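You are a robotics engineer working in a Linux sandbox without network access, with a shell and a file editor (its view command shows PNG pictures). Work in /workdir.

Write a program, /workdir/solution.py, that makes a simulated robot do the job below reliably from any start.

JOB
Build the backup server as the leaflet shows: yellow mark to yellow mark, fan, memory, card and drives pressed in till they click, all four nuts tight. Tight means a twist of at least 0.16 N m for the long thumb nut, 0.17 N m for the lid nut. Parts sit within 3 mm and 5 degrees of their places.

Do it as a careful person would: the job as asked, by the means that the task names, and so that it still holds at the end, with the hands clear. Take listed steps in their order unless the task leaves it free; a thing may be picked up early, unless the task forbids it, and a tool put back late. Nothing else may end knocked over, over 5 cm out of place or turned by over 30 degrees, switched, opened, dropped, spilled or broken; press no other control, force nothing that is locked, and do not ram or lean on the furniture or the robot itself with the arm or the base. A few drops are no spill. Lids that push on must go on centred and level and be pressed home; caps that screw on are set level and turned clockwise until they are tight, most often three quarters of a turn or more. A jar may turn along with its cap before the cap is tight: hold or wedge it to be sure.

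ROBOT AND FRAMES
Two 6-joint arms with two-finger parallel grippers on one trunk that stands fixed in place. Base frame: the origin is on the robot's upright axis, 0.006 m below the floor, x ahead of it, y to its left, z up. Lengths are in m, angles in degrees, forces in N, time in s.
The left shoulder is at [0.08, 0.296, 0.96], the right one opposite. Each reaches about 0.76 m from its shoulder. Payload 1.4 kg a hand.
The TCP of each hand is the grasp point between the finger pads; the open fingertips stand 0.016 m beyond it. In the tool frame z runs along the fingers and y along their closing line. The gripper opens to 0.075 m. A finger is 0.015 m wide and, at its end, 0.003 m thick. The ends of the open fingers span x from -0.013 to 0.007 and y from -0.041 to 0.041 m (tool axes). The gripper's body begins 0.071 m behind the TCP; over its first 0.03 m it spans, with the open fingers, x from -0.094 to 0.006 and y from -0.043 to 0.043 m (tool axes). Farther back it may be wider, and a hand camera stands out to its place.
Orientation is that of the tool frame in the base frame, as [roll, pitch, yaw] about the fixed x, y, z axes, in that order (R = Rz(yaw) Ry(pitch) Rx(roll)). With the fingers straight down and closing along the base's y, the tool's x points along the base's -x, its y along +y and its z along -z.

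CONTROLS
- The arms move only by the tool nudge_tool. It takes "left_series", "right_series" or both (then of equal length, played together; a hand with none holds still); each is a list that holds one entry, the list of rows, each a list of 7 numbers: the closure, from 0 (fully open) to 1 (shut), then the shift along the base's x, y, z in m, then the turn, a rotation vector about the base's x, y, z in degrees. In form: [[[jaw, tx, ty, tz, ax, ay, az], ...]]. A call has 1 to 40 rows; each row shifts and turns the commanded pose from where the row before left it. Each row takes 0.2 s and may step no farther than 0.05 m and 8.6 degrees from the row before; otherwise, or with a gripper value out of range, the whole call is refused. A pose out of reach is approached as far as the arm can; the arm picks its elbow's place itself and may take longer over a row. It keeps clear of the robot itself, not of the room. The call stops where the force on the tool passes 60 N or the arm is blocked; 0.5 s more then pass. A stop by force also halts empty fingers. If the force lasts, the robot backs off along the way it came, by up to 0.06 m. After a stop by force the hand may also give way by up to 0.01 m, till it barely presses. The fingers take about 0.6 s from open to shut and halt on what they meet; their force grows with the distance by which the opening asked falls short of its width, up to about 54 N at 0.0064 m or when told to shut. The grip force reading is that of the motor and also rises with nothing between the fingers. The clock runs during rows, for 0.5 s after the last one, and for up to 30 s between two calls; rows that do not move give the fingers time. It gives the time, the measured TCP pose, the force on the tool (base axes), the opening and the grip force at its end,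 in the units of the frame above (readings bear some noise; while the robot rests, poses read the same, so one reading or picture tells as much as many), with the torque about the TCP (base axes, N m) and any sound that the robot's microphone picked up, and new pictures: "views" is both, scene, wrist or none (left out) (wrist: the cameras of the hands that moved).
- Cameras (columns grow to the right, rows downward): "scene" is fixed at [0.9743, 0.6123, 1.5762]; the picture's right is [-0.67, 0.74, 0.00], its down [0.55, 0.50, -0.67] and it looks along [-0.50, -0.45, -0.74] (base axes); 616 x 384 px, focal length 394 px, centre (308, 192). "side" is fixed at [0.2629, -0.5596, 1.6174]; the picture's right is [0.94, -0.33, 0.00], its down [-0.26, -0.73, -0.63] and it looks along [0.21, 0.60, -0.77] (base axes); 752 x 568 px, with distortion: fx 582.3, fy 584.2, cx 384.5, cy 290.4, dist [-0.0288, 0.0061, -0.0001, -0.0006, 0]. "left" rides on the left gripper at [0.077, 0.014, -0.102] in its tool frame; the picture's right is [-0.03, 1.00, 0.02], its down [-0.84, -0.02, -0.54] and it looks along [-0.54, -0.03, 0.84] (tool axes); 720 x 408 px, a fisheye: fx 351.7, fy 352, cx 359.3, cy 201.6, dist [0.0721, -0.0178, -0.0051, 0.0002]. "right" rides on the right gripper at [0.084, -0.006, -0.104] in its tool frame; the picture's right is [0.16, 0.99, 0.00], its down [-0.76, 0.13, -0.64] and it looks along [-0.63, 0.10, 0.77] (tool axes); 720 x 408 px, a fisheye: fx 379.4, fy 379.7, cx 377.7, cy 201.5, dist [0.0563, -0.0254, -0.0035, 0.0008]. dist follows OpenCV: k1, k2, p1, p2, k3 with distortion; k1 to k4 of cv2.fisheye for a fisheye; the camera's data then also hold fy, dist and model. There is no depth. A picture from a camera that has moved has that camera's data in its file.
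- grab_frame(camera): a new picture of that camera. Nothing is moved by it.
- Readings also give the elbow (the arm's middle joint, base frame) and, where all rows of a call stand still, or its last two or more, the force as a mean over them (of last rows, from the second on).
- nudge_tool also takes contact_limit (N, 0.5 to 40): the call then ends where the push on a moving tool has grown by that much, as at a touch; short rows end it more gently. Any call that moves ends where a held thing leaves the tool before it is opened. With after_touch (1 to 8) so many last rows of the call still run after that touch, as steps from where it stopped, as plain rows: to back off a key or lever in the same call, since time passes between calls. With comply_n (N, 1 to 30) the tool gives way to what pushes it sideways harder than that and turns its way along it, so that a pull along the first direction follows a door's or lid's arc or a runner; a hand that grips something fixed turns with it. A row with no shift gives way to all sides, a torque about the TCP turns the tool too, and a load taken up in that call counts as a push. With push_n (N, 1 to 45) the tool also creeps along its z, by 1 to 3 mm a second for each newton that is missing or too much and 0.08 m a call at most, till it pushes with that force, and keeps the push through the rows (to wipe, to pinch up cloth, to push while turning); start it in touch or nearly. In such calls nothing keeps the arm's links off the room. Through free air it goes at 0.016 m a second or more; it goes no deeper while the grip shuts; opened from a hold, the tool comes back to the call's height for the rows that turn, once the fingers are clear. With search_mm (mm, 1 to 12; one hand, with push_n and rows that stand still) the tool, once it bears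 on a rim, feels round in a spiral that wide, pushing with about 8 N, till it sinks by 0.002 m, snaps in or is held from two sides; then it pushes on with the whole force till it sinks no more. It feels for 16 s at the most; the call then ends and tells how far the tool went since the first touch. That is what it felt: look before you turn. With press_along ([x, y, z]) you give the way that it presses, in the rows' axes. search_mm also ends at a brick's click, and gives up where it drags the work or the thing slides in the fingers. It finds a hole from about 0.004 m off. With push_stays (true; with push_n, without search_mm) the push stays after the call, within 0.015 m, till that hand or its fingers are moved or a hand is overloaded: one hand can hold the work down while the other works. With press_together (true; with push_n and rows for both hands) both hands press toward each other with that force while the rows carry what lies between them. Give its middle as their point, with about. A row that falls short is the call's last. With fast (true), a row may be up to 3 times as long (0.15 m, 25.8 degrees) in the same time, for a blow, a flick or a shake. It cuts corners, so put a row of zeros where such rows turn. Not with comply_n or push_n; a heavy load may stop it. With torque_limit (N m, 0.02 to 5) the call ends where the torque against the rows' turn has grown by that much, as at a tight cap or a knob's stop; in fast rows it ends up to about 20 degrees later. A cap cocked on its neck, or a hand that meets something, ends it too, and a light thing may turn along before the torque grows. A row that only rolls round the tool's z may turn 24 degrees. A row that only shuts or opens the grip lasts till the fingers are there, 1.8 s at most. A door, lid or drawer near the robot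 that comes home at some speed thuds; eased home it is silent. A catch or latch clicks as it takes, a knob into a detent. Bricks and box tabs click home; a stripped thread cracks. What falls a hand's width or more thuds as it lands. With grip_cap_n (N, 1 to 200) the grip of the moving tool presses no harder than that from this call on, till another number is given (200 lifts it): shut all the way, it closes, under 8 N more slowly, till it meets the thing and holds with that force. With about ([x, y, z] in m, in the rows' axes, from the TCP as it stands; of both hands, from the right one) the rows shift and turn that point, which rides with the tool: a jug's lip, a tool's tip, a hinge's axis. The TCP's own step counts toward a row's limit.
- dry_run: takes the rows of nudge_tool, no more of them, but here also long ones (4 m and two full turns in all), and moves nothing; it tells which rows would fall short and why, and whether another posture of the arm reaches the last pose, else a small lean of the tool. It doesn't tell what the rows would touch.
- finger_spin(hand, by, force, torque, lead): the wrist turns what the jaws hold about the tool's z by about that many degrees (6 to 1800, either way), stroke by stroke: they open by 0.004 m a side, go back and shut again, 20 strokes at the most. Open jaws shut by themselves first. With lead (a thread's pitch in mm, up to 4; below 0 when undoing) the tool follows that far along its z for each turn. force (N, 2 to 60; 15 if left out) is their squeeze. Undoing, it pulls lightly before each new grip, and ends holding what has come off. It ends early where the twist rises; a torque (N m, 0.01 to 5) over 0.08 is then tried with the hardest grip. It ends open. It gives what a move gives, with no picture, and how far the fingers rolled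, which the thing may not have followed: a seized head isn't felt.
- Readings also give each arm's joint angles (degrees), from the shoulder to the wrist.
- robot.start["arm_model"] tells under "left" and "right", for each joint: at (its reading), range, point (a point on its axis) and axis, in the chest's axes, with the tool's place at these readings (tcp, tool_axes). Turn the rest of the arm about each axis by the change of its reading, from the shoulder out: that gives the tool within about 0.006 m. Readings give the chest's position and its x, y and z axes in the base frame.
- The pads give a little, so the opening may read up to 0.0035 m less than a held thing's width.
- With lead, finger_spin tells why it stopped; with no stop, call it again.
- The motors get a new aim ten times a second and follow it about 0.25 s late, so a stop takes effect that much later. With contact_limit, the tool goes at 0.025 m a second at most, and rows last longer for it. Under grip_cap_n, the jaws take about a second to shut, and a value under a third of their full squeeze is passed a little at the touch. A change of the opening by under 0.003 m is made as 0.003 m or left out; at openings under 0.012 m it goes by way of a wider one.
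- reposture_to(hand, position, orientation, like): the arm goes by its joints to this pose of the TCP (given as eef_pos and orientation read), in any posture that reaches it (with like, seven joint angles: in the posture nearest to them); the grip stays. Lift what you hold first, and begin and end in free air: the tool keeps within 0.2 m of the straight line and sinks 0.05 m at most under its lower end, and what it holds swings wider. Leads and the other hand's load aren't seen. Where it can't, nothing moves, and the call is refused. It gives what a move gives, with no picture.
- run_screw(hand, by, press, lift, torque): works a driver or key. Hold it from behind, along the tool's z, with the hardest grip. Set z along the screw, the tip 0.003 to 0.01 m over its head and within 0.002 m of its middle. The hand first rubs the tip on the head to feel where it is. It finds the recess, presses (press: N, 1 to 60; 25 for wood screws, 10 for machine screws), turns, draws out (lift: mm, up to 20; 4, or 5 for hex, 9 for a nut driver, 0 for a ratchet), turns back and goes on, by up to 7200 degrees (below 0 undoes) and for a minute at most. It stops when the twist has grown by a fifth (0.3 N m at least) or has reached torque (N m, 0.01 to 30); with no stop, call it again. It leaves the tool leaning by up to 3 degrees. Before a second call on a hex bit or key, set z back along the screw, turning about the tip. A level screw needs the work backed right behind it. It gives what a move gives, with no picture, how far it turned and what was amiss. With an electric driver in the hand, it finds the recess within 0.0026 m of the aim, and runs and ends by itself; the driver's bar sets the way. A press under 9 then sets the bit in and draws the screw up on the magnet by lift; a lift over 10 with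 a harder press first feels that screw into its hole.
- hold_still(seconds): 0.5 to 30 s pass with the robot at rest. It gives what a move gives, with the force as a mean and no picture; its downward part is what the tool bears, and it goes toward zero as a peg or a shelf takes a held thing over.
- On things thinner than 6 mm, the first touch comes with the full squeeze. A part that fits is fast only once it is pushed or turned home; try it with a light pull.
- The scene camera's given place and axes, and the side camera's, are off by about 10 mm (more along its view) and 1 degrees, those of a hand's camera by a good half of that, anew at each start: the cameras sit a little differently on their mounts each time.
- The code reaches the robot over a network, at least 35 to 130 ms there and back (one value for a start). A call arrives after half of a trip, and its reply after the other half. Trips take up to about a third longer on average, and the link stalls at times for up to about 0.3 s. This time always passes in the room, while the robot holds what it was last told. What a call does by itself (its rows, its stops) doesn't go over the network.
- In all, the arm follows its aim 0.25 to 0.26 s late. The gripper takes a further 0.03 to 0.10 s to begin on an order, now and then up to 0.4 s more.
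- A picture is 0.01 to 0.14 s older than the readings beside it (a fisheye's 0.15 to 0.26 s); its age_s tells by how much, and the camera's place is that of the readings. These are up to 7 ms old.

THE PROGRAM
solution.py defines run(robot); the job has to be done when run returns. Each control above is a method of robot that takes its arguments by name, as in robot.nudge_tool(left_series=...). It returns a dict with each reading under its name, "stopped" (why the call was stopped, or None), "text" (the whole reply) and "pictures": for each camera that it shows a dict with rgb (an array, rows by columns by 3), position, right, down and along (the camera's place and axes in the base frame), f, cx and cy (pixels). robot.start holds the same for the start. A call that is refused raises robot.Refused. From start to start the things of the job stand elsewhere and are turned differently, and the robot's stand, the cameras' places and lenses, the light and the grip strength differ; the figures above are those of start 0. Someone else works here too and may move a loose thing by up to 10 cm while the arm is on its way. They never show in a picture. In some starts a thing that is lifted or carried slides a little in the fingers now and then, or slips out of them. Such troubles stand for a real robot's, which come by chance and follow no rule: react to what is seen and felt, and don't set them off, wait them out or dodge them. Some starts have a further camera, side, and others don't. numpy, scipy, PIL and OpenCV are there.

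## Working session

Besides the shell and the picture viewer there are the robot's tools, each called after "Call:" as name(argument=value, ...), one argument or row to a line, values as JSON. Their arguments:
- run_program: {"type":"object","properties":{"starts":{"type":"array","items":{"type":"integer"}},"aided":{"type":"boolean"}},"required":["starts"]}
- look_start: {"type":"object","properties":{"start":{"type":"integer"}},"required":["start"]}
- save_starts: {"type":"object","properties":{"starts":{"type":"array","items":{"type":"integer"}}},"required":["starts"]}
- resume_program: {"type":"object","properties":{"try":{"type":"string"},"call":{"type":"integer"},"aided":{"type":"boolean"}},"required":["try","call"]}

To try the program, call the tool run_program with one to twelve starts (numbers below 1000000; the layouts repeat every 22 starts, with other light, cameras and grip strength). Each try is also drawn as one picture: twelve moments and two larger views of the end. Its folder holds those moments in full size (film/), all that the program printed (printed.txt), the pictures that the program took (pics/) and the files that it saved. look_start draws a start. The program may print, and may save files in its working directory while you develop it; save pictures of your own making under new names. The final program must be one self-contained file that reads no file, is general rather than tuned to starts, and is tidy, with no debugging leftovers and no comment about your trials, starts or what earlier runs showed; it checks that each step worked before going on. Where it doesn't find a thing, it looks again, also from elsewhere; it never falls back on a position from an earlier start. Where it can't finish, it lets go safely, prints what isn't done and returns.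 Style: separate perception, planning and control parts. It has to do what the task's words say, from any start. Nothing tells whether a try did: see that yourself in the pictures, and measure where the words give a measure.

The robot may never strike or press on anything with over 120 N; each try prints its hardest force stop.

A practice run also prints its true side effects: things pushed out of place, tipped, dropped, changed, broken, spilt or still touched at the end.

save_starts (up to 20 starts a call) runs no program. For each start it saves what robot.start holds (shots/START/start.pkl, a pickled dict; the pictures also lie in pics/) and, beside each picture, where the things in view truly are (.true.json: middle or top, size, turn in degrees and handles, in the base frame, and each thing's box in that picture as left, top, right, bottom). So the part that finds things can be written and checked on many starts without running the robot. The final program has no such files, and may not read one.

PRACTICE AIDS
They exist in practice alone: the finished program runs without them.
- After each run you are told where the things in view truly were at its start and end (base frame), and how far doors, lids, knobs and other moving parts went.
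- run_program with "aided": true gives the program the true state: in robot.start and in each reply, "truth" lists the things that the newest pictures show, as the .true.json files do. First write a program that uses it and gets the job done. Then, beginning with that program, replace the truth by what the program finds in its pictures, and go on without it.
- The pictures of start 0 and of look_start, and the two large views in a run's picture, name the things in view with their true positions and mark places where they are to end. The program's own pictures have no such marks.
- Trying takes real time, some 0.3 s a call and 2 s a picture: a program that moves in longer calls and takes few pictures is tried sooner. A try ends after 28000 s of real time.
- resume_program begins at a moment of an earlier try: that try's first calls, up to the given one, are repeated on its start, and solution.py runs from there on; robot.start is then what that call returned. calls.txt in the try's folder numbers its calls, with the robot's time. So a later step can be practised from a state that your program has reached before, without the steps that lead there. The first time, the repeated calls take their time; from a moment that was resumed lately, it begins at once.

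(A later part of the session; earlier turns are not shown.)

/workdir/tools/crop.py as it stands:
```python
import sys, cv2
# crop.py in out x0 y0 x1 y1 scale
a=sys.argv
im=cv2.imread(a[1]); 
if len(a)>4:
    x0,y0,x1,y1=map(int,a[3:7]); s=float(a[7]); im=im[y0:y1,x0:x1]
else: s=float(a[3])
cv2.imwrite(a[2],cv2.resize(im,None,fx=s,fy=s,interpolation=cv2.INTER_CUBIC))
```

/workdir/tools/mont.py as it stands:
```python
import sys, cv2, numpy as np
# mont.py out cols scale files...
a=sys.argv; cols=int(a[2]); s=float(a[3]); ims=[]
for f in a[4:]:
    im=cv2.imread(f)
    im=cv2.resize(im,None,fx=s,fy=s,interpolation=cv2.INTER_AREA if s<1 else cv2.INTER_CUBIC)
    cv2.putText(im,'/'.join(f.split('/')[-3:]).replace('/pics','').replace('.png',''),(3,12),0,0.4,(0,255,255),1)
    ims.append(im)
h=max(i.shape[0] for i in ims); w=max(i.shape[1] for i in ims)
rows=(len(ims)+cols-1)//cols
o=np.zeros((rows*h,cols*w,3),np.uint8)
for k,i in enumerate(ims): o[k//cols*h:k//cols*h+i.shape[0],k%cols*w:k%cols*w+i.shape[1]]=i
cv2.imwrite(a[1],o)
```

View /workdir/v/a.png

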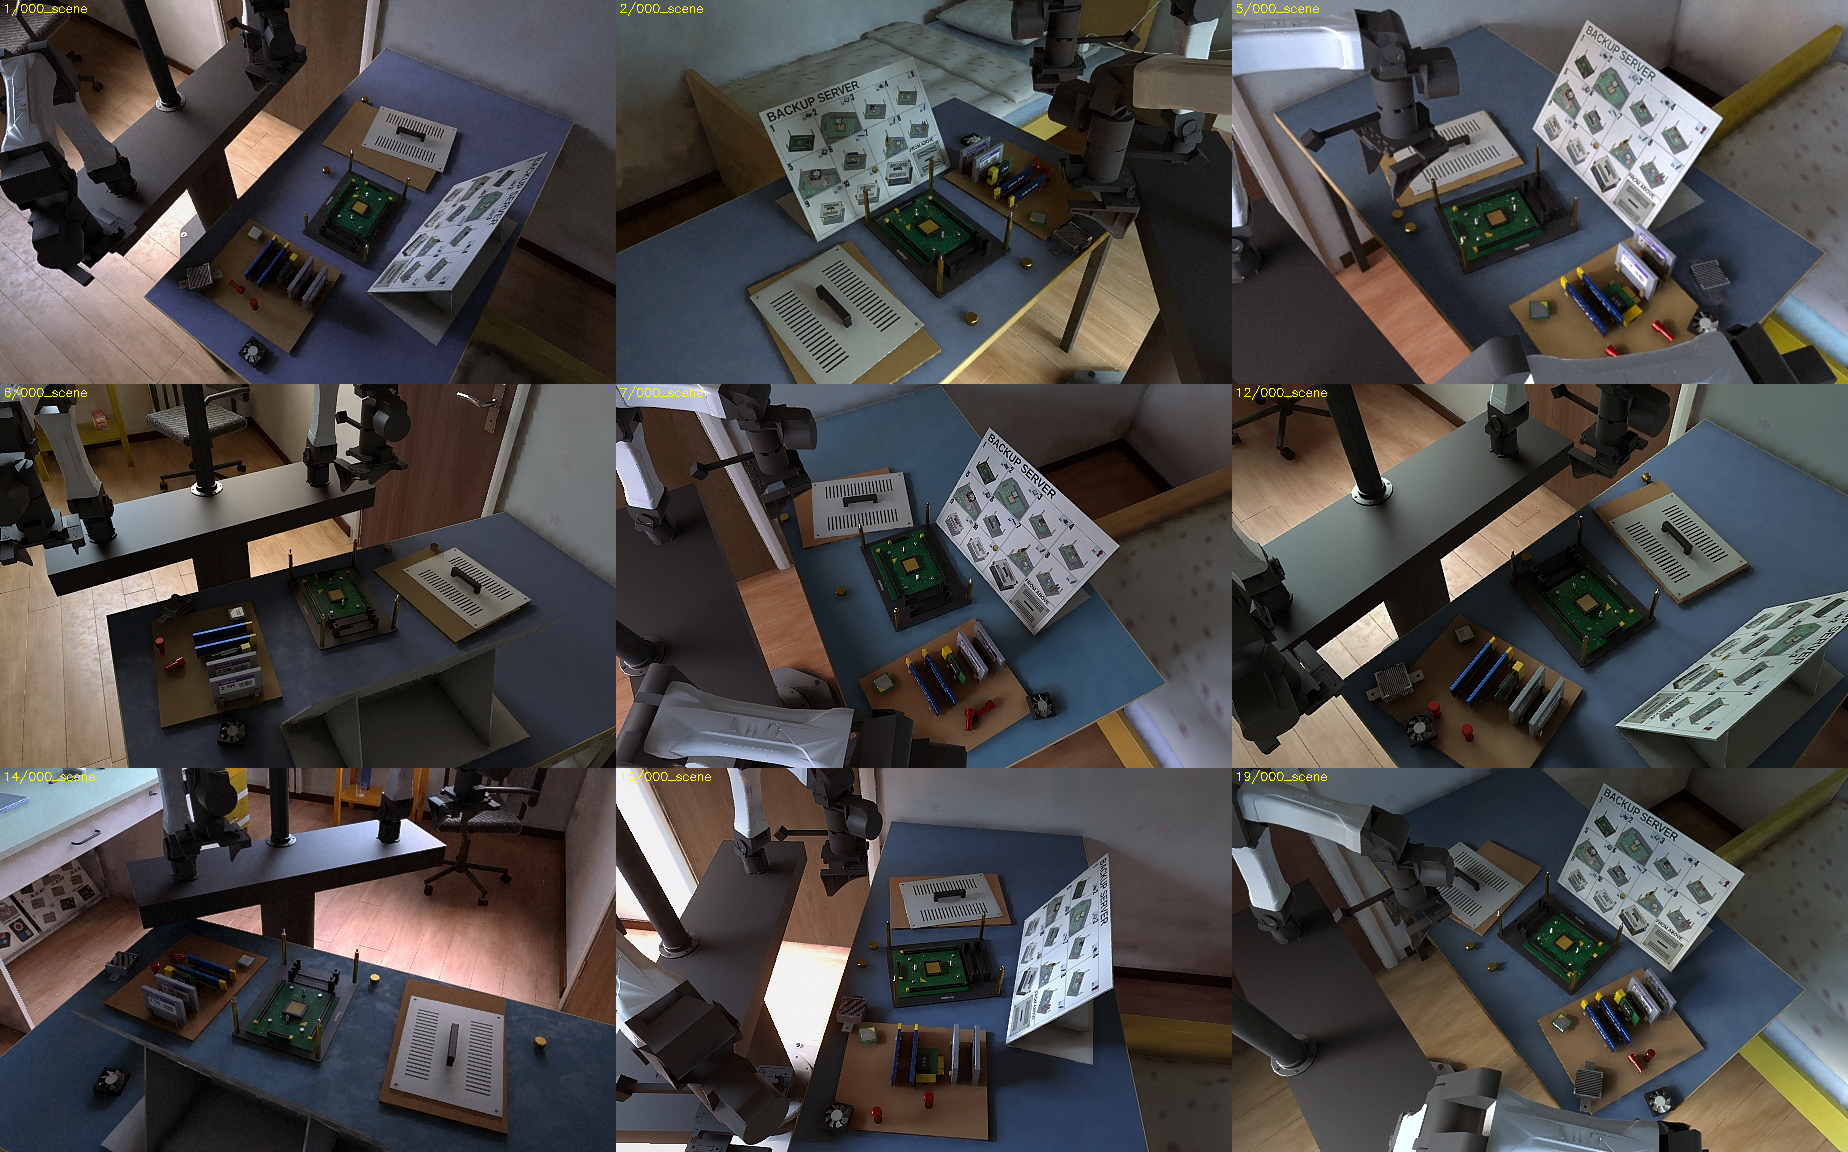

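```bash
cd /workdir; mkdir -p dev; cat > dev/xbase.py <<'E'
import numpy as np, pickle, time, os, sys
from scipy.spatial.transform import Rotation as Rot
np.set_printoptions(precision=4,suppress=True,linewidth=200)
def Rz(d): return Rot.from_euler('z',d,degrees=True).as_matrix()
def Ry(d): return Rot.from_euler('y',d,degrees=True).as_matrix()
def Rx(d): return Rot.from_euler('x',d,degrees=True).as_matrix()
DOWN=np.diag([-1.,1,-1])
class X:
    def __init__(s,robot):
        s.r=robot; s.last=robot.start; s.log=[]; s.rec('start',robot.start)
        s.cmd={h:s.pose(h) for h in('left','right')}
    def rec(s,tag,rep):
        if 'left_eef_pos' in rep: s.last=rep
        s.log.append((tag,rep,{h:(c[0].copy(),c[1].copy()) for h,c in getattr(s,'cmd',{}).items()}))
        return rep
    def save(s): pickle.dump(s.log,open('log.pkl','wb'))
    def pose(s,h):
        return np.array(s.last[h+'_eef_pos']),Rot.from_euler('xyz',s.last[h+'_orientation'],degrees=True).as_matrix()
    def go(s,h,p,R,jaw=0.,tag='',step=0.04,still=1,frm='cmd',**kw):
        p0,R0=s.cmd[h] if frm=='cmd' else s.pose(h)
        dp=np.array(p)-p0; dr=Rot.from_matrix(R@R0.T).as_rotvec(degrees=True)
        n=int(max(1,np.ceil(np.linalg.norm(dp)/step),np.ceil(np.linalg.norm(dr)/8)))
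        rows=[[jaw]+list(map(float,dp/n))+list(map(float,dr/n))]*n+[[jaw,0,0,0,0,0,0]]*still
        t=time.time()
        rep=s.r.nudge_tool(**{h+'_series':[rows]},**kw)
        s.cmd[h]=(np.array(p,float),R)
        s.rec(tag,rep)
        pm,Rm=s.pose(h)
        print(len(s.log)-1,tag,h,'t',rep['t'],'err mm',np.round((pm-p)*1000,1),'deg',np.round(Rot.from_matrix(Rm@R.T).as_rotvec(degrees=True),1),'F',rep[h+'_ft_force'],'q',rep[h+'_joint angles'],'w',rep[h+'_grip_width'],rep['stopped'],'real %.1f'%(time.time()-t))
        return rep
E
cat dev/xbase.py > solution.py; cat >> solution.py <<'E'
def run(robot):
    print(os.getcwd(),os.path.exists('/workdir/dev'),os.cpu_count(),[a for a in dir(robot) if a[0]!='_'])
    x=X(robot)
    try:
        r=x.go('right',[0.35,-0.35,0.95],DOWN,tag='a'); print(r['text']); print(r.keys())
        for i in range(3): x.go('right',[0.35,-0.35,0.95],DOWN,tag='same')
        for i in range(4): x.go('right',[0.351+0.001*i,-0.35,0.95],DOWN,tag='+1mm')
        x.go('right',[0.45,-0.2,0.90],DOWN,tag='v',views='wrist')
        x.go('right',[0.40,-0.1,0.82],DOWN,tag='cpu',views='wrist')
        x.go('right',[0.42,-0.2,0.83],DOWN,tag='sink',views='wrist')
        x.go('right',[0.42,-0.3,0.88],DOWN)
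        x.go('right',[0.50,-0.3,0.81],DOWN,tag='fan',views='wrist')
        x.go('right',[0.35,-0.4,0.95],DOWN)
        x.go('left',[0.45,0.16,0.92],DOWN,tag='frame',views='wrist')
        x.go('left',[0.50,0.16,0.87],DOWN,tag='frame',views='wrist')
        r=x.go('left',[0.52,0.165,0.82],DOWN,tag='frame',views='wrist')
        print(r['text']); print(r.get('truth'))
        x.go('left',[0.50,0.16,0.92],DOWN)
        x.go('left',[0.58,0.16,0.92],Ry(-25)@DOWN,tag='leaf',views='wrist')
        r=x.rec('grab',robot.grab_frame(camera='scene')); print(r['text'],r.keys())
        r=robot.dry_run(left_series=[[[0,0.3,0,0,0,0,0],[0,0,0,0,0,0,150]]]); print(r)
    finally: x.save()
E
```

```text
(no output)
```

Call:
run_program(
  starts=[0],
  aided=true,
)

```text
start 0: the program ran to its end; ended at 25 s after 21 calls; force stops 0; side effects: none; picture: runs/003_start0/film.png
truly, at the start (base frame, m): server frame middle [0.534, 0.158, 0.797], turned -67.0 degrees; processor middle [0.404, -0.091, 0.763], turned -8.0 degrees; heat sink middle [0.432, -0.204, 0.765], turned -83.0 degrees; server lid middle [0.501, 0.441, 0.768], turned -170.0 degrees; long thumb nut middle [0.526, -0.197, 0.773], turned -53.0 degrees; long thumb nut middle [0.575, -0.182, 0.761], turned 48.0 degrees; processor fan middle [0.513, -0.304, 0.753], turned -70.0 degrees; memory module middle [0.474, -0.111, 0.768], turned -74.0 degrees; memory module middle [0.51, -0.101, 0.768], turned -74.0 degrees; network card middle [0.546, -0.09, 0.779], turned -164.0 degrees; backup drive middle [0.584, -0.08, 0.786], turned 16.0 degrees; backup drive middle [0.621, -0.069, 0.786], turned 16.0 degrees; lid nut middle [0.32, 0.5, 0.762], turned 78.0 degrees; lid nut middle [0.393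, 0.066, 0.754], turned -33.0 degrees; lid board middle [0.482, 0.43, 0.75], turned -81.0 degrees; server parts board middle [0.52, -0.132, 0.759], turned -74.0 degrees
truly, at the end (base frame, m): server frame middle [0.534, 0.158, 0.797], turned -67.0 degrees; processor middle [0.404, -0.091, 0.763], turned -8.0 degrees; heat sink middle [0.432, -0.204, 0.765], turned -83.0 degrees; server lid middle [0.501, 0.441, 0.768], turned -170.0 degrees; long thumb nut middle [0.526, -0.197, 0.773], turned -53.0 degrees; long thumb nut middle [0.575, -0.182, 0.761], turned 48.0 degrees; processor fan middle [0.513, -0.304, 0.753], turned -70.0 degrees; memory module middle [0.474, -0.111, 0.768], turned -74.0 degrees; memory module middle [0.51, -0.101, 0.768], turned -74.0 degrees; network card middle [0.546, -0.09, 0.779], turned -164.0 degrees; backup drive middle [0.584, -0.08, 0.786], turned 16.0 degrees; backup drive middle [0.621, -0.069, 0.786], turned 16.0 degrees; lid nut middle [0.32, 0.5, 0.762], turned 78.0 degrees; lid nut middle [0.393, 0.066, 0.754], turned -33.0 degrees; server leaflet middle [0.817, 0.127, 0.878], turned -80.0 degrees; lid board middle [0.482, 0.43, 0.75], turned -81.0 degrees
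hand would fall short': "row 1, 2 (row 1: the arm can't take that pose from this posture; short by 0.27 m and 0.0 degrees; no clear posture reaches the last pose from here)", 'truth': [{'name': 'server frame', 'centre': [0.534, 0.158, 0.797], 'size': [0.241, 0.182, 0.102], 'yaw': -67.0, 'tilt': 0, 'foot_top_z': [0.746, 0.848]}, {'name': 'processor', 'centre': [0.404, -0.091, 0.763], 'size': [0.035, 0.035, 0.004], 'yaw': -8.0, 'tilt': 0, 'foot_top_z': [0.761, 0.765]}, {'name': 'heat sink', 'centre': [0.432, -0.204, 0.765], 'size': [0.1, 0.052, 0.023], 'yaw': -83.0, 'tilt': 0, 'foot_top_z': [0.753, 0.776]}, {'name': 'server lid', 'centre': [0.501, 0.441, 0.768], 'size': [0.241, 0.182, 0.028], 'yaw': -170.0, 'tilt': 0, 'foot_top_z': [0.754, 0.782]}, {'name': 'long thumb nut', 'centre': [0.526, -0.197, 0.773], 'size': [0.017, 0.017, 0.039], 'yaw': -53.0, 'tilt': 0, 'foot_top_z': [0.753, 0.792]}, {'name': 'long thumb nut', 'centre': [0.575, -0.182, 0.761], 'size': [0.017, 0.017, 0.039], 'yaw': 48.0, 'tilt': 88, 'foot_top_z': [0.749, 0.772]}, {'name': 'processor fan', 'centre': [0.513, -0.304, 0.753], 'size': [0.046, 0.046, 0.014], 'yaw': -70.0, 'tilt': 0, 'foot_top_z': [0.746, 0.76]}, {'name': 'memory module', 'centre': [0.474, -0.111, 0.768], 'size': [0.123, 0.006, 0.031], 'yaw': -74.0, 'tilt': 4, 'foot_top_z': [0.753, 0.784]}, {'name': 'memory module', 'centre': [0.51, -0.101, 0.768], 'size': [0.123, 0.006, 0.031], 'yaw': -74.0, 'tilt': 4, 'foot_top_z': [0.753, 0.784]}, {'name': 'network card', 'centre': [0.546, -0.09, 0.779], 'size': [0.013, 0.074, 0.051], 'yaw': -164.0, 'tilt': 1, 'foot_top_z': [0.753, 0.804]}, {'name': 'backup drive', 'centre': [0.584, -0.08, 0.786], 'size': [0.009, 0.093, 0.065], 'yaw': 16.0, 'tilt': 0, 'foot_top_z': [0.753, 0.818]}, {'name': 'backup drive',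 'centre': [0.621, -0.069, 0.786], 'size': [0.009, 0.093, 0.065], 'yaw': 16.0, 'tilt': 0, 'foot_top_z': [0.753, 0.818]}, {'name': 'lid nut', 'centre': [0.32, 0.5, 0.762], 'size': [0.02, 0.02, 0.016], 'yaw': 78.0, 'tilt': 0, 'foot_top_z': [0.754, 0.77]}, {'name': 'lid nut', 'centre': [0.393, 0.066, 0.754], 'size': [0.02, 0.02, 0.016], 'yaw': -33.0, 'tilt': 0, 'foot_top_z': [0.746, 0.762]}, {'name': 'server leaflet', 'centre': [0.817, 0.127, 0.878], 'size': [0.42, 0.193, 0.265], 'yaw': -80.0, 'tilt': 0, 'foot_top_z': [0.746, 1.011]}, {'name': 'lid board', 'centre': [0.482, 0.43, 0.75], 'size': [0.222, 0.31, 0.008], 'yaw': -81.0, 'tilt': 0, 'foot_top_z': [0.746, 0.754]}], 'pictures': {}}
```

```bash
cd /workdir; ls runs/003_start0 runs/003_start0/pics; cut -c1-260 runs/003_start0/printed.txt; head -5 runs/003_start0/calls.txt | cut -c1-300
```

```text
runs/003_start0:
calls.txt
film
film.png
log.pkl
pics
printed.txt
solution.py

runs/003_start0/pics:
000_left.json
000_left.png
000_right.json
000_right.png
000_scene.json
000_scene.png
000_side.json
000_side.png
010_right.json
010_right.png
011_right.json
011_right.png
013_right.json
013_right.png
015_right.json
015_right.png
018_left.json
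018_left.png
019_left.json
019_left.png
020_left.json
020_left.png
023_left.json
023_left.png
024_scene.json
024_scene.png
/workdir/runs/003_start0 True 2 ['Refused', 'start']
1 a right t 1.4 err mm [-1.5 -0.3  1.9] deg [-0.2  0.4  0. ] F [-3.0, -0.9, -1.8] q [-8.5, 14.6, 0.0, 94.5, 71.2, 90.2, -8.5] w 0.0749 None real 0.9
t: 1.4
left_eef_pos: [0.3126, 0.239, 1.0026]
left_orientation: [-179.7, -0.3, 179.9]
left_ft_force: [-0.2, 0.2, -0.1]
left_wrist_torque: [0.0, 0.01, -0.01]
left_grip_width: 0.0749
left_gripper_force: 0.0
left_joint angles: [11.5, 7.0, 0.0, 92.0, 81.1, 89.6, 11.4]
left_elbow: [0.1109, 0.29, 1.2219]
right_eef_pos: [0.3485, -0.3503, 0.9519]
right_orientation: [-179.8, -0.4, -180.0]
right_ft_force: [-3.0, -0.9, -1.8]
right_wrist_torque: [0.03, 0.04, 0.0]
right_grip_width: 0.0749
right_gripper_force: 0.0
right_joint angles: [-8.5, 14.6, 0.0, 94.5, 71.2, 90.2, -8.5]
right_elbow: [0.1459, -0.3131, 1.2151]
right joints allow a turn about the tool's z of: [130.0, -110.0]
chest position: [0.0001, -0.0, 0.9598]
chest axes: [[1.0, 0.0, 0.0], [0.0, 1.0, 0.0], [0.0, 0.0, 1.0]]
dict_keys(['stopped', 'text', 't', 'left_eef_pos', 'left_orientation', 'left_ft_force', 'left_wrist_torque', 'left_grip_width', 'left_gripper_force', 'left_joint angles', 'left_elbow', 'right_eef_pos', 'right_orientation', 'right_ft_force', 'right_wrist_torque
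2 same right t 2.4 err mm [-1.5 -0.3  1.9] deg [-0.2  0.4  0. ] F [-2.6, 1.3, -0.2] q [-8.5, 14.6, 0.0, 94.5, 71.2, 90.2, -8.5] w 0.0749 None real 0.5
3 same right t 3.4 err mm [-1.5 -0.3  1.9] deg [-0.2  0.4  0. ] F [-2.7, -0.4, -0.4] q [-8.5, 14.6, 0.0, 94.5, 71.2, 90.2, -8.5] w 0.0749 None real 0.6
4 same right t 4.4 err mm [-1.5 -0.3  1.9] deg [-0.2  0.4  0. ] F [-3.5, 0.1, -0.8] q [-8.5, 14.6, 0.0, 94.5, 71.2, 90.2, -8.5] w 0.0749 None real 0.5
5 +1mm right t 5.4 err mm [-2.1 -0.1  1.2] deg [-0.2  0.4  0. ] F [-2.4, -0.1, -1.1] q [-8.4, 14.8, 0.0, 94.5, 71.1, 90.2, -8.4] w 0.0749 None real 0.6
6 +1mm right t 6.5 err mm [-0.5 -1.2  1.2] deg [ 0.  -0.  -0.2] F [4.4, -0.7, 1.0] q [-8.7, 15.0, 0.0, 94.2, 70.9, 90.0, -8.4] w 0.0749 None real 0.9
7 +1mm right t 7.5 err mm [-1.  -0.2  0.6] deg [ 0.   0.1 -0.1] F [-1.6, 0.2, -1.1] q [-8.5, 15.1, 0.0, 94.1, 70.9, 90.0, -8.4] w 0.0749 None real 0.6
8 +1mm right t 8.5 err mm [-2.  -0.2  0.6] deg [ 0.   0.1 -0.1] F [-1.5, -0.1, 0.0] q [-8.5, 15.1, 0.0, 94.1, 70.9, 90.0, -8.4] w 0.0749 None real 0.6
9 v right t 10.3 err mm [0.  0.5 0.9] deg [ 0.5 -0.4  0.1] F [-4.7, 0.1, -0.8] q [12.9, 40.6, 0.0, 67.5, 71.4, 89.6, 12.8] w 0.0749 None real 2.0
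10 cpu right t 11.9 err mm [1.8 0.5 4.1] deg [ 0.7 -0.3  0.1] F [1.2, 0.0, 0.5] q [27.3, 42.2, 0.0, 82.8, 54.4, 89.5, 27.2] w 0.0749 None real 1.7
11 sink right t 13.3 err mm [ 0.7  1.4 -2. ] deg [ 0.3  0.1 -0.3] F [2.1, 1.4, -0.6] q [13.9, 38.7, 0.0, 87.9, 53.5, 89.7, 14.2] w 0.0749 None real 1.7
12  right t 14.7 err mm [-1.2 -0.2 -2.9] deg [ 0.   0.3 -0.3] F [-2.0, -0.1, -1.3] q [-0.1, 32.2, 0.0, 86.8, 61.3, 90.0, 0.2] w 0.0749 None real 0.8
13 fan right t 16.1 err mm [ 0.8 -0.6  1.2] deg [-0.  -0.6 -0.2] F [-5.4, -0.1, 0.3] q [-0.1, 55.2, 0.0, 62.0, 62.2, 90.0, 0.1] w 0.0749 None real 1.7
14  right t 18.1 err mm [ 3.5 -1.7 -1.7] deg [-0.3  0.  -0.2] F [2.4, -0.2, 0.6] q [-16.6, 17.8, 0.0, 91.2, 70.9, 90.3, -16.4] w 0.0749 None real 1.2
15 frame left t 19.9 err mm [-1.   0.   1.2] deg [-0.2  0.1 -0.1] F [-8.5, 2.9, -2.1] q [17.9, 44.0, 0.0, 57.2, 78.9, 89.8, 17.7] w 0.0749 None real 2.0
16 frame left t 21.1 err mm [ 2.7 -1.7  7.2] deg [-0.4 -0.9  0.1] F [-0.8, -0.3, 1.0] q [16.2, 61.7, 0.0, 34.5, 82.8, 89.9, 16.3] w 0.0749 None real 1.5
17 frame left t 22.2 err mm [-0.3 -0.7  3. ] deg [-0.   0.1  0. ] F [-5.2, 0.6, -0.3] q [15.1, 71.7, 0.0, 27.4, 81.0, 90.0, 15.1] w 0.0749 None real 1.4
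t: 22.2
left_eef_pos: [0.5197, 0.1643, 0.823]
left_orientation: [-180.0, -0.1, -180.0]
left_ft_force: [-5.2, 0.6, -0.3]
left_wrist_torque: [-0.01, 0.02, 0.03]
left_grip_width: 0.0749
left_gripper_force: 0.1
left_joint angles: [15.1, 71.7, 0.0, 27.4, 81.0, 90.0, 15.1]
left_elbow: [0.3211, 0.23, 1.043]
right_eef_pos: [0.3535, -0.4017, 0.9483]
right_orientation: [-179.7, 0.0, 179.8]
right_ft_force: [2.6, 0.5, 0.6]
right_wrist_torque: [-0.08, -0.01, -0.04]
right_grip_width: 0.0749
right_gripper_force: 0.1
right_joint angles: [-16.6, 17.8, 0.0, 91.2, 70.9, 90.3, -16.4]
right_elbow: [0.156, -0.3289, 1.2109]
left joints allow a turn about the tool's z of: [130.0, -100.0]
chest position: [0.0001, -0.0, 0.9598]
chest axes: [[1.0, 0.0, 0.0], [0.0, 1.0, 0.0], [0.0, 0.0, 1.0]]
[{'name': 'server frame', 'centre': [0.534, 0.158, 0.797], 'size': [0.241, 0.182, 0.102], 'yaw': -67.0, 'tilt': 0, 'foot_top_z': [0.746, 0.848]}, {'name': 'processor', 'centre': [0.404, -0.091, 0.763], 'size': [0.035, 0.035, 0.004], 'yaw': -8.0, 'tilt': 0, 'fo
18  left t 23.4 err mm [  8.3   3.5 -49.1] deg [ 0.1  0.1 -0.1] F [-9.2, 0.7, -2.4] q [15.5, 68.0, 0.0, 23.7, 88.4, 90.1, 15.5] w 0.0749 None real 0.6
19 leaf left t 24.9 err mm [  7.2  -0.2 -45.9] deg [-0.3  0.  -0.2] F [10.4, -3.2, 0.7] q [15.7, 54.0, 0.0, 50.8, 51.0, 96.2, 14.2] w 0.0749 None real 1.8
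taken dict_keys(['stopped', 'text', 'taken', 'truth', 'pictures'])
{'stopped': None, 'text': "left hand would fall short: row 1, 2 (row 1: the arm can't take that pose from this posture; short by 0.27 m and 0.0 degrees; no clear posture reaches the last pose from here)", 'left hand would fall short': "row 1, 2 (row 1: the arm
1 1.4 s nudge_tool
2 2.4 s nudge_tool
3 3.4 s nudge_tool
4 4.4 s nudge_tool
5 5.4 s nudge_tool
```

```bash
cd /workdir; python3 tools/mont.py v/a.png 2 1.35 runs/003_start0/pics/{010_right,011_right,013_right,015_right,019_left,020_left}.png; python3 tools/crop.py runs/003_start0/pics/023_left.png v/b.png 2
```

```text
(no output)
```

View /workdir/v/a.png

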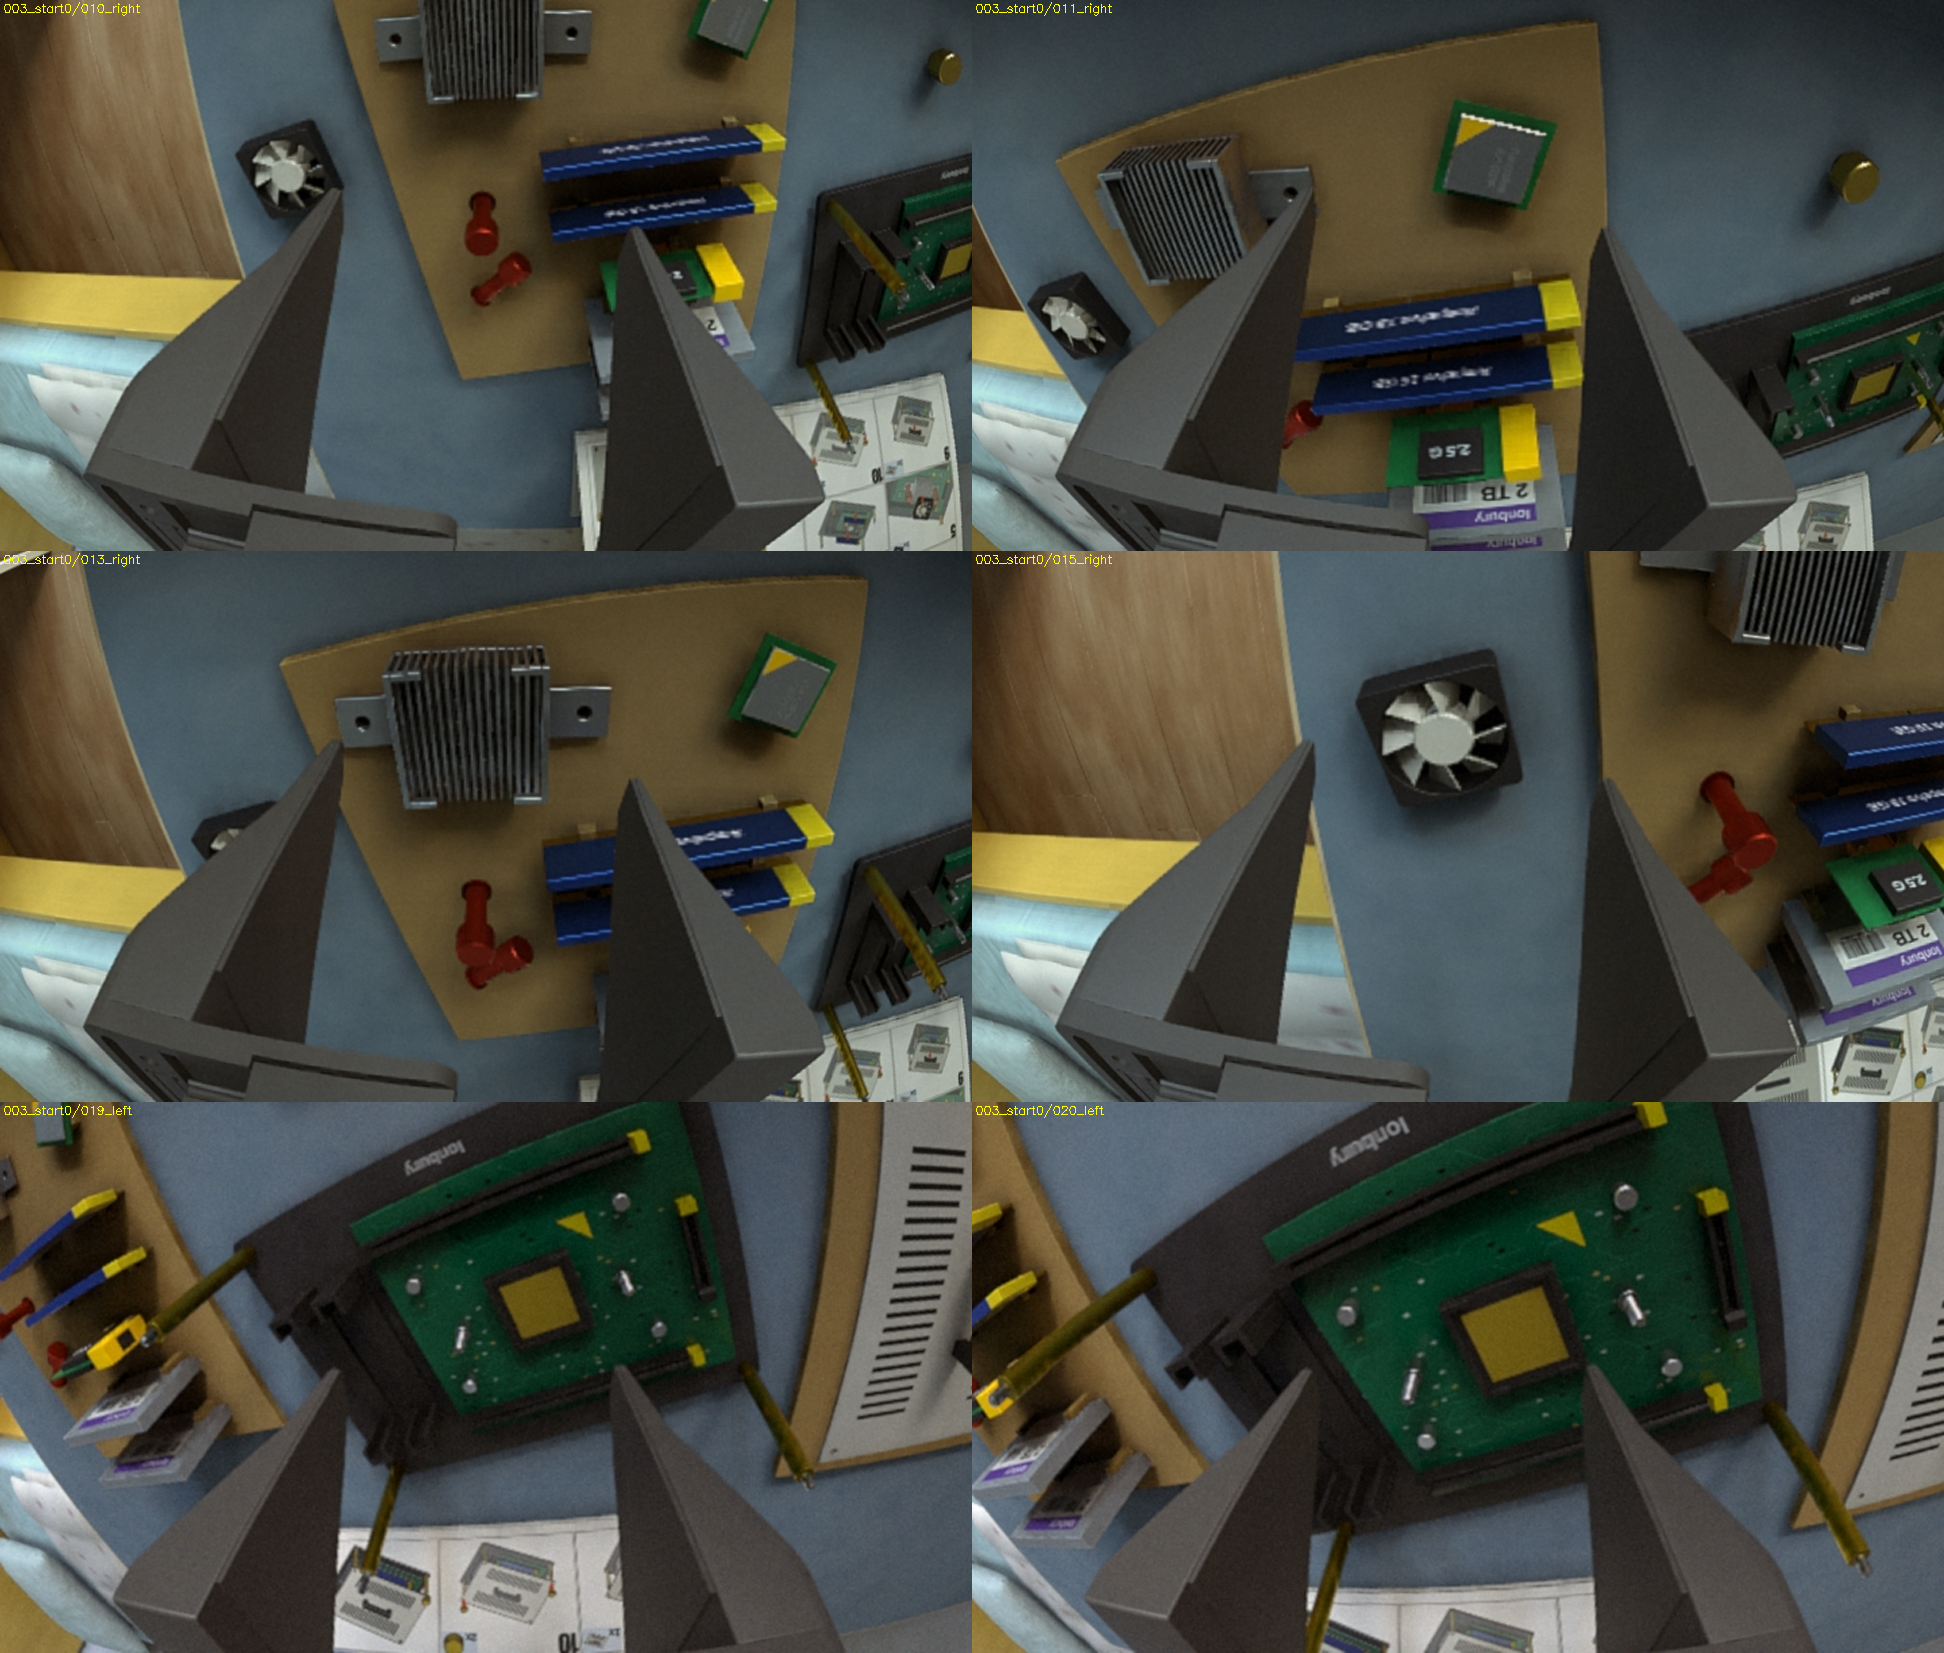

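```bash
cd /workdir; cat >> dev/xbase.py <<'E'
SG={'left':-1.,'right':1.}
L1=0.264; L2=np.hypot(0.245,0.06); BEND=np.degrees(np.arctan2(0.06,0.245)); L3=0.074; TOOL=np.array([0.044,0,0.1662])
def fk(h,q):
    q=[q[0],q[1],q[3],q[4],q[5],q[6]] if len(q)==7 else q
    s=SG[h]; A=Rz(s*q[0]); p=np.array([0.06,-0.3*s,0.9598])+A@[0.02,0,0]
    p=p+A@Ry(q[1])@[0,0,L1]+A@Ry(q[1]+q[2]-BEND)@[0,0,L2]
    W=A@Ry(q[1]+q[2]+q[3]-180); p=p+W@[0,0,-L3]
    R=W@Rx(-s*(q[4]-90))@Rz(-s*q[5])@DOWN
    return p+R@TOOL,R
LO=np.array([-148,-88,BEND+3,-88,2,-118.]); HI=np.array([173,118,175,88,178,118.])
def ik(h,p,R):
    s=SG[h]; w=np.array(p)-R@TOOL-[0.06,-0.3*s,0.9598]
    psi=np.degrees(np.arctan2(w[1],w[0])); M=Rz(-psi)@R@DOWN
    ph,d,e=Rot.from_matrix(M).as_euler('YXZ',degrees=True)
    v=np.array([np.hypot(w[0],w[1])-0.02,0,w[2]])+Ry(ph)@[0,0,L3]
    D=np.linalg.norm(v); c=(D*D-L1*L1-L2*L2)/(2*L1*L2)
    if abs(c)>1: return None
    b=np.arccos(c); a=np.degrees(np.arctan2(v[0],v[2])-np.arctan2(L2*np.sin(b),L1+L2*np.cos(b))); b=np.degrees(b)+BEND
    q=np.array([s*psi,a,b,ph+180-a-b,90-s*d,-s*e])
    return q if np.all(q>=LO) and np.all(q<=HI) else None
E
cat > /tmp/t.py <<'E'
import sys; sys.path.insert(0,'/workdir/dev')
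from xbase import *
import json
L=pickle.load(open('/workdir/runs/003_start0/log.pkl','rb'))
for tag,r,c in L[8:20:3]:
    for h in SG:
        if h+'_eef_pos' in r:
            p,R=fk(h,r[h+'_joint angles']); Rm=Rot.from_euler('xyz',r[h+'_orientation'],degrees=True).as_matrix()
            print((p-r[h+'_eef_pos'])*1000,Rot.from_matrix(R@Rm.T).as_rotvec(degrees=True),ik(h,r[h+'_eef_pos'],Rm))
def truth(s):
    out=[]
    for c in('scene','side','left','right'):
        for t in json.load(open(f'/workdir/shots/{s}/pics/000_{c}.true.json'))['things']:
            if not any(o['name']==t['name'] and o['centre']==t['centre'] for o in out): out.append(t)
    return out
names=set()
for s in range(22):
    T=truth(s); g=lambda n:[t for t in T if t['name']==n]
    names|={t['name'] for t in T}
    f=g('server frame')[0]; b=g('server parts board')[0]; sc=b['size'][1]/0.3
    rad=lambda t,h:np.hypot(t['centre'][0]-0.06,t['centre'][1]+0.3*SG[h])
    o=f"{s} sc {sc:.3f} frame L {rad(f,'left'):.2f} R {rad(f,'right'):.2f} |"
    for t in g('memory module')+g('network card')+g('backup drive'):
        n=t['yaw']+(90 if t['name'][0]=='m' else 0); top=np.array(t['centre'][:2]+[t['foot_top_z'][1]])
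        best=None
        for mis in range(0,45,2):
            for h in ('right','left'):
              for tilt in sorted(range(-60,41,10),key=abs):
                for fl in(0,180):
                  for sg in (1,-1):
                    if best is None and ik(h,top,Rz(n+90+fl)@Rx(sg*mis)@Ry(-tilt)@DOWN) is not None: best=(h[0],mis,tilt)
            if best: break
        rel=Rz(-b['yaw'])@(np.array(t['centre'])-b['centre'])/sc
        o+=f" {t['name'][0]}{rad(t,'right'):.2f}{best} {(t['yaw']-b['yaw'])%360:.0f}".replace("'",'').replace(', ',',')
    lf=g('server leaflet')
    print(o, (lf[0]['centre'][:2],lf[0]['yaw']) if lf else '')
print(names)
E
python3 /tmp/t.py
```

```text
[ 0.2076 -0.4932  0.1075] [-0.0726 -0.1228  0.0001] [11.4421  7.0545 91.9847 81.196  89.6469 11.3421]
[-0.2704  0.1017  0.0514] [ 0.0146 -0.0011 -0.    ] [-8.5031 15.162  94.0329 70.904  90.0146 -8.4031]
[ 0.2076 -0.3932  0.1075] [-0.0726 -0.1228  0.0001] [11.4606  7.0588 91.9798 81.1964 89.6468 11.3606]
[-0.014  -0.1238 -0.1388] [-0.0333  0.0707  0.0002] [13.9099 38.6253 87.9801 53.4179 89.6846 14.2101]
[ 0.2076 -0.3932  0.1075] [-0.0726 -0.1228  0.0001] [11.4606  7.0588 91.9798 81.1964 89.6468 11.3606]
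[-0.1227  0.3693 -0.3769] [-0.0161 -0.0112 -0.0002] [-16.6576  17.8562  91.0417  71.0171  90.2877 -16.4578]
[-0.0757 -0.1883  0.0646] [ 0.0261 -0.0035 -0.    ] [15.0696 71.7038 27.4078 80.985  89.974  15.0696]
[-0.1227  0.3693 -0.3769] [-0.0161 -0.0112 -0.0002] [-16.6576  17.8562  91.0417  71.0171  90.2877 -16.4578]
0 sc 0.927 frame L 0.49 R 0.66 | m0.46(r,0,0) 0 m0.49(r,0,0) 0 n0.53(r,0,0) 270 b0.57(r,10,0) 90 b0.61(r,18,20) 90 
1 sc 0.970 frame L 0.61 R 0.60 | m0.39(r,0,0) 0 m0.43(r,0,0) 0 n0.47(r,0,0) 270 b0.51(r,0,0) 90 b0.55(r,6,0) 90 
2 sc 1.060 frame L 0.64 R 0.58 | m0.33(r,0,0) 0 m0.36(r,0,0) 0 n0.39(r,0,0) 270 b0.43(r,0,0) 90 b0.46(r,0,0) 90 
3 sc 0.940 frame L 0.54 R 0.60 | m0.42(r,0,0) 0 m0.46(r,0,0) 0 n0.49(r,0,0) 270 b0.53(r,0,0) 90 b0.57(r,8,-10) 90 
4 sc 1.003 frame L 0.55 R 0.62 | m0.45(r,0,0) 359 m0.50(r,0,0) 0 n0.54(r,0,-10) 270 b0.58(r,8,40) 90 b0.62(r,20,-10) 90 
5 sc 1.013 frame L 0.49 R 0.63 | m0.44(r,0,0) 0 m0.48(r,0,0) 0 n0.49(r,0,0) 273 b0.55(r,0,-10) 90 b0.61(r,12,-30) 92 
6 sc 0.973 frame L 0.40 R 0.59 | m0.39(r,0,0) 0 m0.43(r,0,0) 0 n0.47(r,0,0) 275 b0.50(r,0,0) 90 b0.53(r,0,0) 90 
7 sc 1.057 frame L 0.61 R 0.58 | m0.38(r,0,0) 0 m0.43(r,0,0) 0 n0.47(r,0,0) 270 b0.51(r,0,0) 90 b0.56(r,8,0) 90 
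8 sc 1.037 frame L 0.58 R 0.61 | m0.42(r,0,0) 0 m0.46(r,0,0) 0 n0.50(r,0,0) 270 b0.54(r,0,-10) 90 b0.58(r,10,40) 90 
9 sc 0.927 frame L 0.59 R 0.56 | m0.40(r,0,0) 0 m0.44(r,0,0) 0 n0.48(r,0,0) 270 b0.52(r,0,0) 90 b0.56(r,8,0) 90 
10 sc 1.017 frame L 0.52 R 0.59 | m0.45(r,0,0) 0 m0.49(r,0,0) 0 n0.53(r,0,0) 270 b0.57(r,8,-10) 90 b0.61(r,18,30) 90 
11 sc 0.950 frame L 0.57 R 0.56 | m0.42(r,0,0) 0 m0.46(r,0,0) 0 n0.50(r,0,0) 270 b0.54(r,2,0) 90 b0.58(r,10,30) 90 
12 sc 1.003 frame L 0.39 R 0.59 | m0.38(r,0,0) 0 m0.42(r,0,0) 0 n0.46(r,0,0) 270 b0.50(r,0,0) 90 b0.54(r,0,-10) 90 
13 sc 1.007 frame L 0.56 R 0.55 | m0.38(r,0,0) 0 m0.42(r,0,0) 0 n0.47(r,0,0) 276 b0.50(r,0,0) 90 b0.54(r,4,0) 90 
14 sc 0.973 frame L 0.65 R 0.47 | m0.28(r,0,0) 0 m0.31(r,0,0) 0 n0.32(r,0,0) 89 b0.37(r,0,0) 90 b0.40(r,0,0) 90 
15 sc 0.957 frame L 0.56 R 0.56 | m0.41(r,0,0) 0 m0.44(r,0,0) 0 n0.48(r,0,0) 270 b0.52(r,0,0) 90 b0.58(r,14,0) 90 
16 sc 1.037 frame L 0.58 R 0.61 | m0.42(r,0,0) 0 m0.46(r,0,0) 0 n0.49(r,0,0) 298 b0.54(r,2,-10) 90 b0.58(r,12,-10) 90 
17 sc 1.017 frame L 0.66 R 0.59 | m0.40(r,0,0) 0 m0.44(r,0,0) 0 n0.47(r,0,0) 270 b0.52(r,0,0) 90 b0.56(r,8,0) 90 
18 sc 0.957 frame L 0.56 R 0.58 | m0.41(r,0,0) 2 m0.46(r,0,0) 0 n0.50(r,0,0) 270 b0.52(r,0,0) 81 b0.58(r,12,0) 90 
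19 sc 1.040 frame L 0.65 R 0.60 | m0.46(r,0,0) 0 m0.50(r,0,0) 0 n0.54(r,2,30) 270 b0.59(r,14,0) 90 b0.63(r,24,0) 90 
20 sc 1.060 frame L 0.46 R 0.65 | m0.43(r,0,0) 0 m0.48(r,0,0) 347 n0.51(r,0,0) 270 b0.55(r,0,-20) 90 b0.59(r,10,-20) 90 
21 sc 1.053 frame L 0.54 R 0.61 | m0.41(r,0,0) 0 m0.45(r,0,0) 169 n0.49(r,0,0) 270 b0.54(r,0,0) 90 b0.58(r,8,-20) 90 
{'backup drive', 'server lid', 'memory module', 'server frame', 'server parts board', 'processor', 'processor fan', 'lid nut', 'long thumb nut', 'network card', 'lid board', 'heat sink'}
```

```bash
cd /workdir; cat > dev/tr.py <<'E'
import json,glob
def truth(s):
    out=[]
    for f in glob.glob(f'/workdir/shots/{s}/pics/000_*.true.json'):
        for t in json.load(open(f))['things']:
            if not any(o['name']==t['name'] and o['centre']==t['centre'] for o in out): out.append(t)
    return out
E
cat > /tmp/t.py <<'E'
import sys; sys.path.insert(0,'/workdir/dev')
from xbase import *
from tr import *
import cv2
for s in range(22):
    T=truth(s); g=lambda n:[t for t in T if t['name']==n]
    b=g('server parts board')[0]; sc=b['size'][1]/0.3
    for t in g('memory module')+g('network card')+g('backup drive'):
        rel=Rz(-b['yaw'])@(np.array(t['centre'])-b['centre'])/sc
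        if t['tilt']>5 or s in(0,7): print(s,t['name'],np.round(rel,3),t['size'],t['yaw'],(t['yaw']-b['yaw'])%360,t['tilt'],np.round(np.array(t['foot_top_z'])-b['foot_top_z'][0],3))
ims=[]
for s in (5,6,13,14,16,18,20,21):
    for c in ('right','scene'):
        im=cv2.imread(f'/workdir/shots/{s}/pics/000_{c}.png'); T=json.load(open(f'/workdir/shots/{s}/pics/000_{c}.true.json'))['things']
        B=np.array([t['box'] for t in T if t['name'] in('memory module','network card','backup drive')])
        x0,y0=B[:,:2].min(0)-10; x1,y1=B[:,2:].max(0)+10; k=max(x1-x0,y1-y0)
        o=cv2.warpAffine(im,np.array([[400/k,0,-x0*400/k],[0,400/k,-y0*400/k]]),(400,400),flags=cv2.INTER_CUBIC)
        o=(255*(o/255.)**0.7).astype(np.uint8)
        cv2.putText(o,str(s),(5,20),0,0.7,(0,255,255),2); ims.append(o)
cv2.imwrite('/workdir/v/a.png',np.vstack([np.hstack(ims[i:i+4]) for i in range(0,16,4)]))
E
python3 /tmp/t.py
```

```text
0 memory module [-0.035 -0.041  0.01 ] [0.123, 0.006, 0.031] -74.0 0.0 4 [0.007 0.038]
0 memory module [-0.035 -0.001  0.01 ] [0.123, 0.006, 0.031] -74.0 0.0 4 [0.007 0.038]
0 network card [-0.036  0.039  0.022] [0.013, 0.074, 0.051] -164.0 270.0 1 [0.007 0.058]
0 backup drive [-0.035  0.082  0.029] [0.009, 0.093, 0.065] 16.0 90.0 0 [0.007 0.072]
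0 backup drive [-0.035  0.124  0.029] [0.009, 0.093, 0.065] 16.0 90.0 0 [0.007 0.072]
4 memory module [-0.009 -0.046  0.01 ] [0.134, 0.007, 0.033] -95.0 359.0 9 [0.007 0.041]
5 memory module [-0.035 -0.003  0.011] [0.135, 0.007, 0.033] -101.0 0.0 9 [0.007 0.042]
5 network card [-0.006  0.031  0.004] [0.014, 0.081, 0.056] 172.0 273.0 95 [0.008 0.027]
7 memory module [-0.035 -0.039  0.01 ] [0.141, 0.007, 0.035] -89.0 0.0 4 [0.009 0.044]
7 memory module [-0.035  0.002  0.01 ] [0.141, 0.007, 0.035] -89.0 0.0 4 [0.009 0.044]
7 network card [-0.035  0.04   0.022] [0.015, 0.085, 0.058] -179.0 270.0 0 [0.009 0.067]
7 backup drive [-0.035  0.082  0.029] [0.01, 0.106, 0.074] 1.0 90.0 0 [0.009 0.083]
7 backup drive [-0.035  0.125  0.029] [0.01, 0.106, 0.074] 1.0 90.0 0 [0.009 0.083]
14 memory module [-0.035  0.001  0.01 ] [0.129, 0.006, 0.032] -140.0 0.0 6 [0.008 0.04 ]
16 network card [-0.019  0.032  0.003] [0.015, 0.083, 0.057] -156.0 298.0 93 [0.009 0.028]
18 memory module [-0.011 -0.046  0.01 ] [0.127, 0.006, 0.032] -93.0 2.0 8 [0.008 0.04 ]
20 memory module [-0.051  0.001  0.01 ] [0.141, 0.007, 0.035] -98.0 347.0 7 [0.008 0.043]
21 memory module [-0.016 -0.001  0.01 ] [0.14, 0.007, 0.035] 76.0 169.0 9 [0.008 0.043]Traceback (most recent call last):
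  File "/tmp/t.py", line 15, in <module>
    B=np.array([t['box'] for t in T if t['name'] in('memory module','network card','backup drive')])
                ~^^^^^^^
KeyError: 'box'
```

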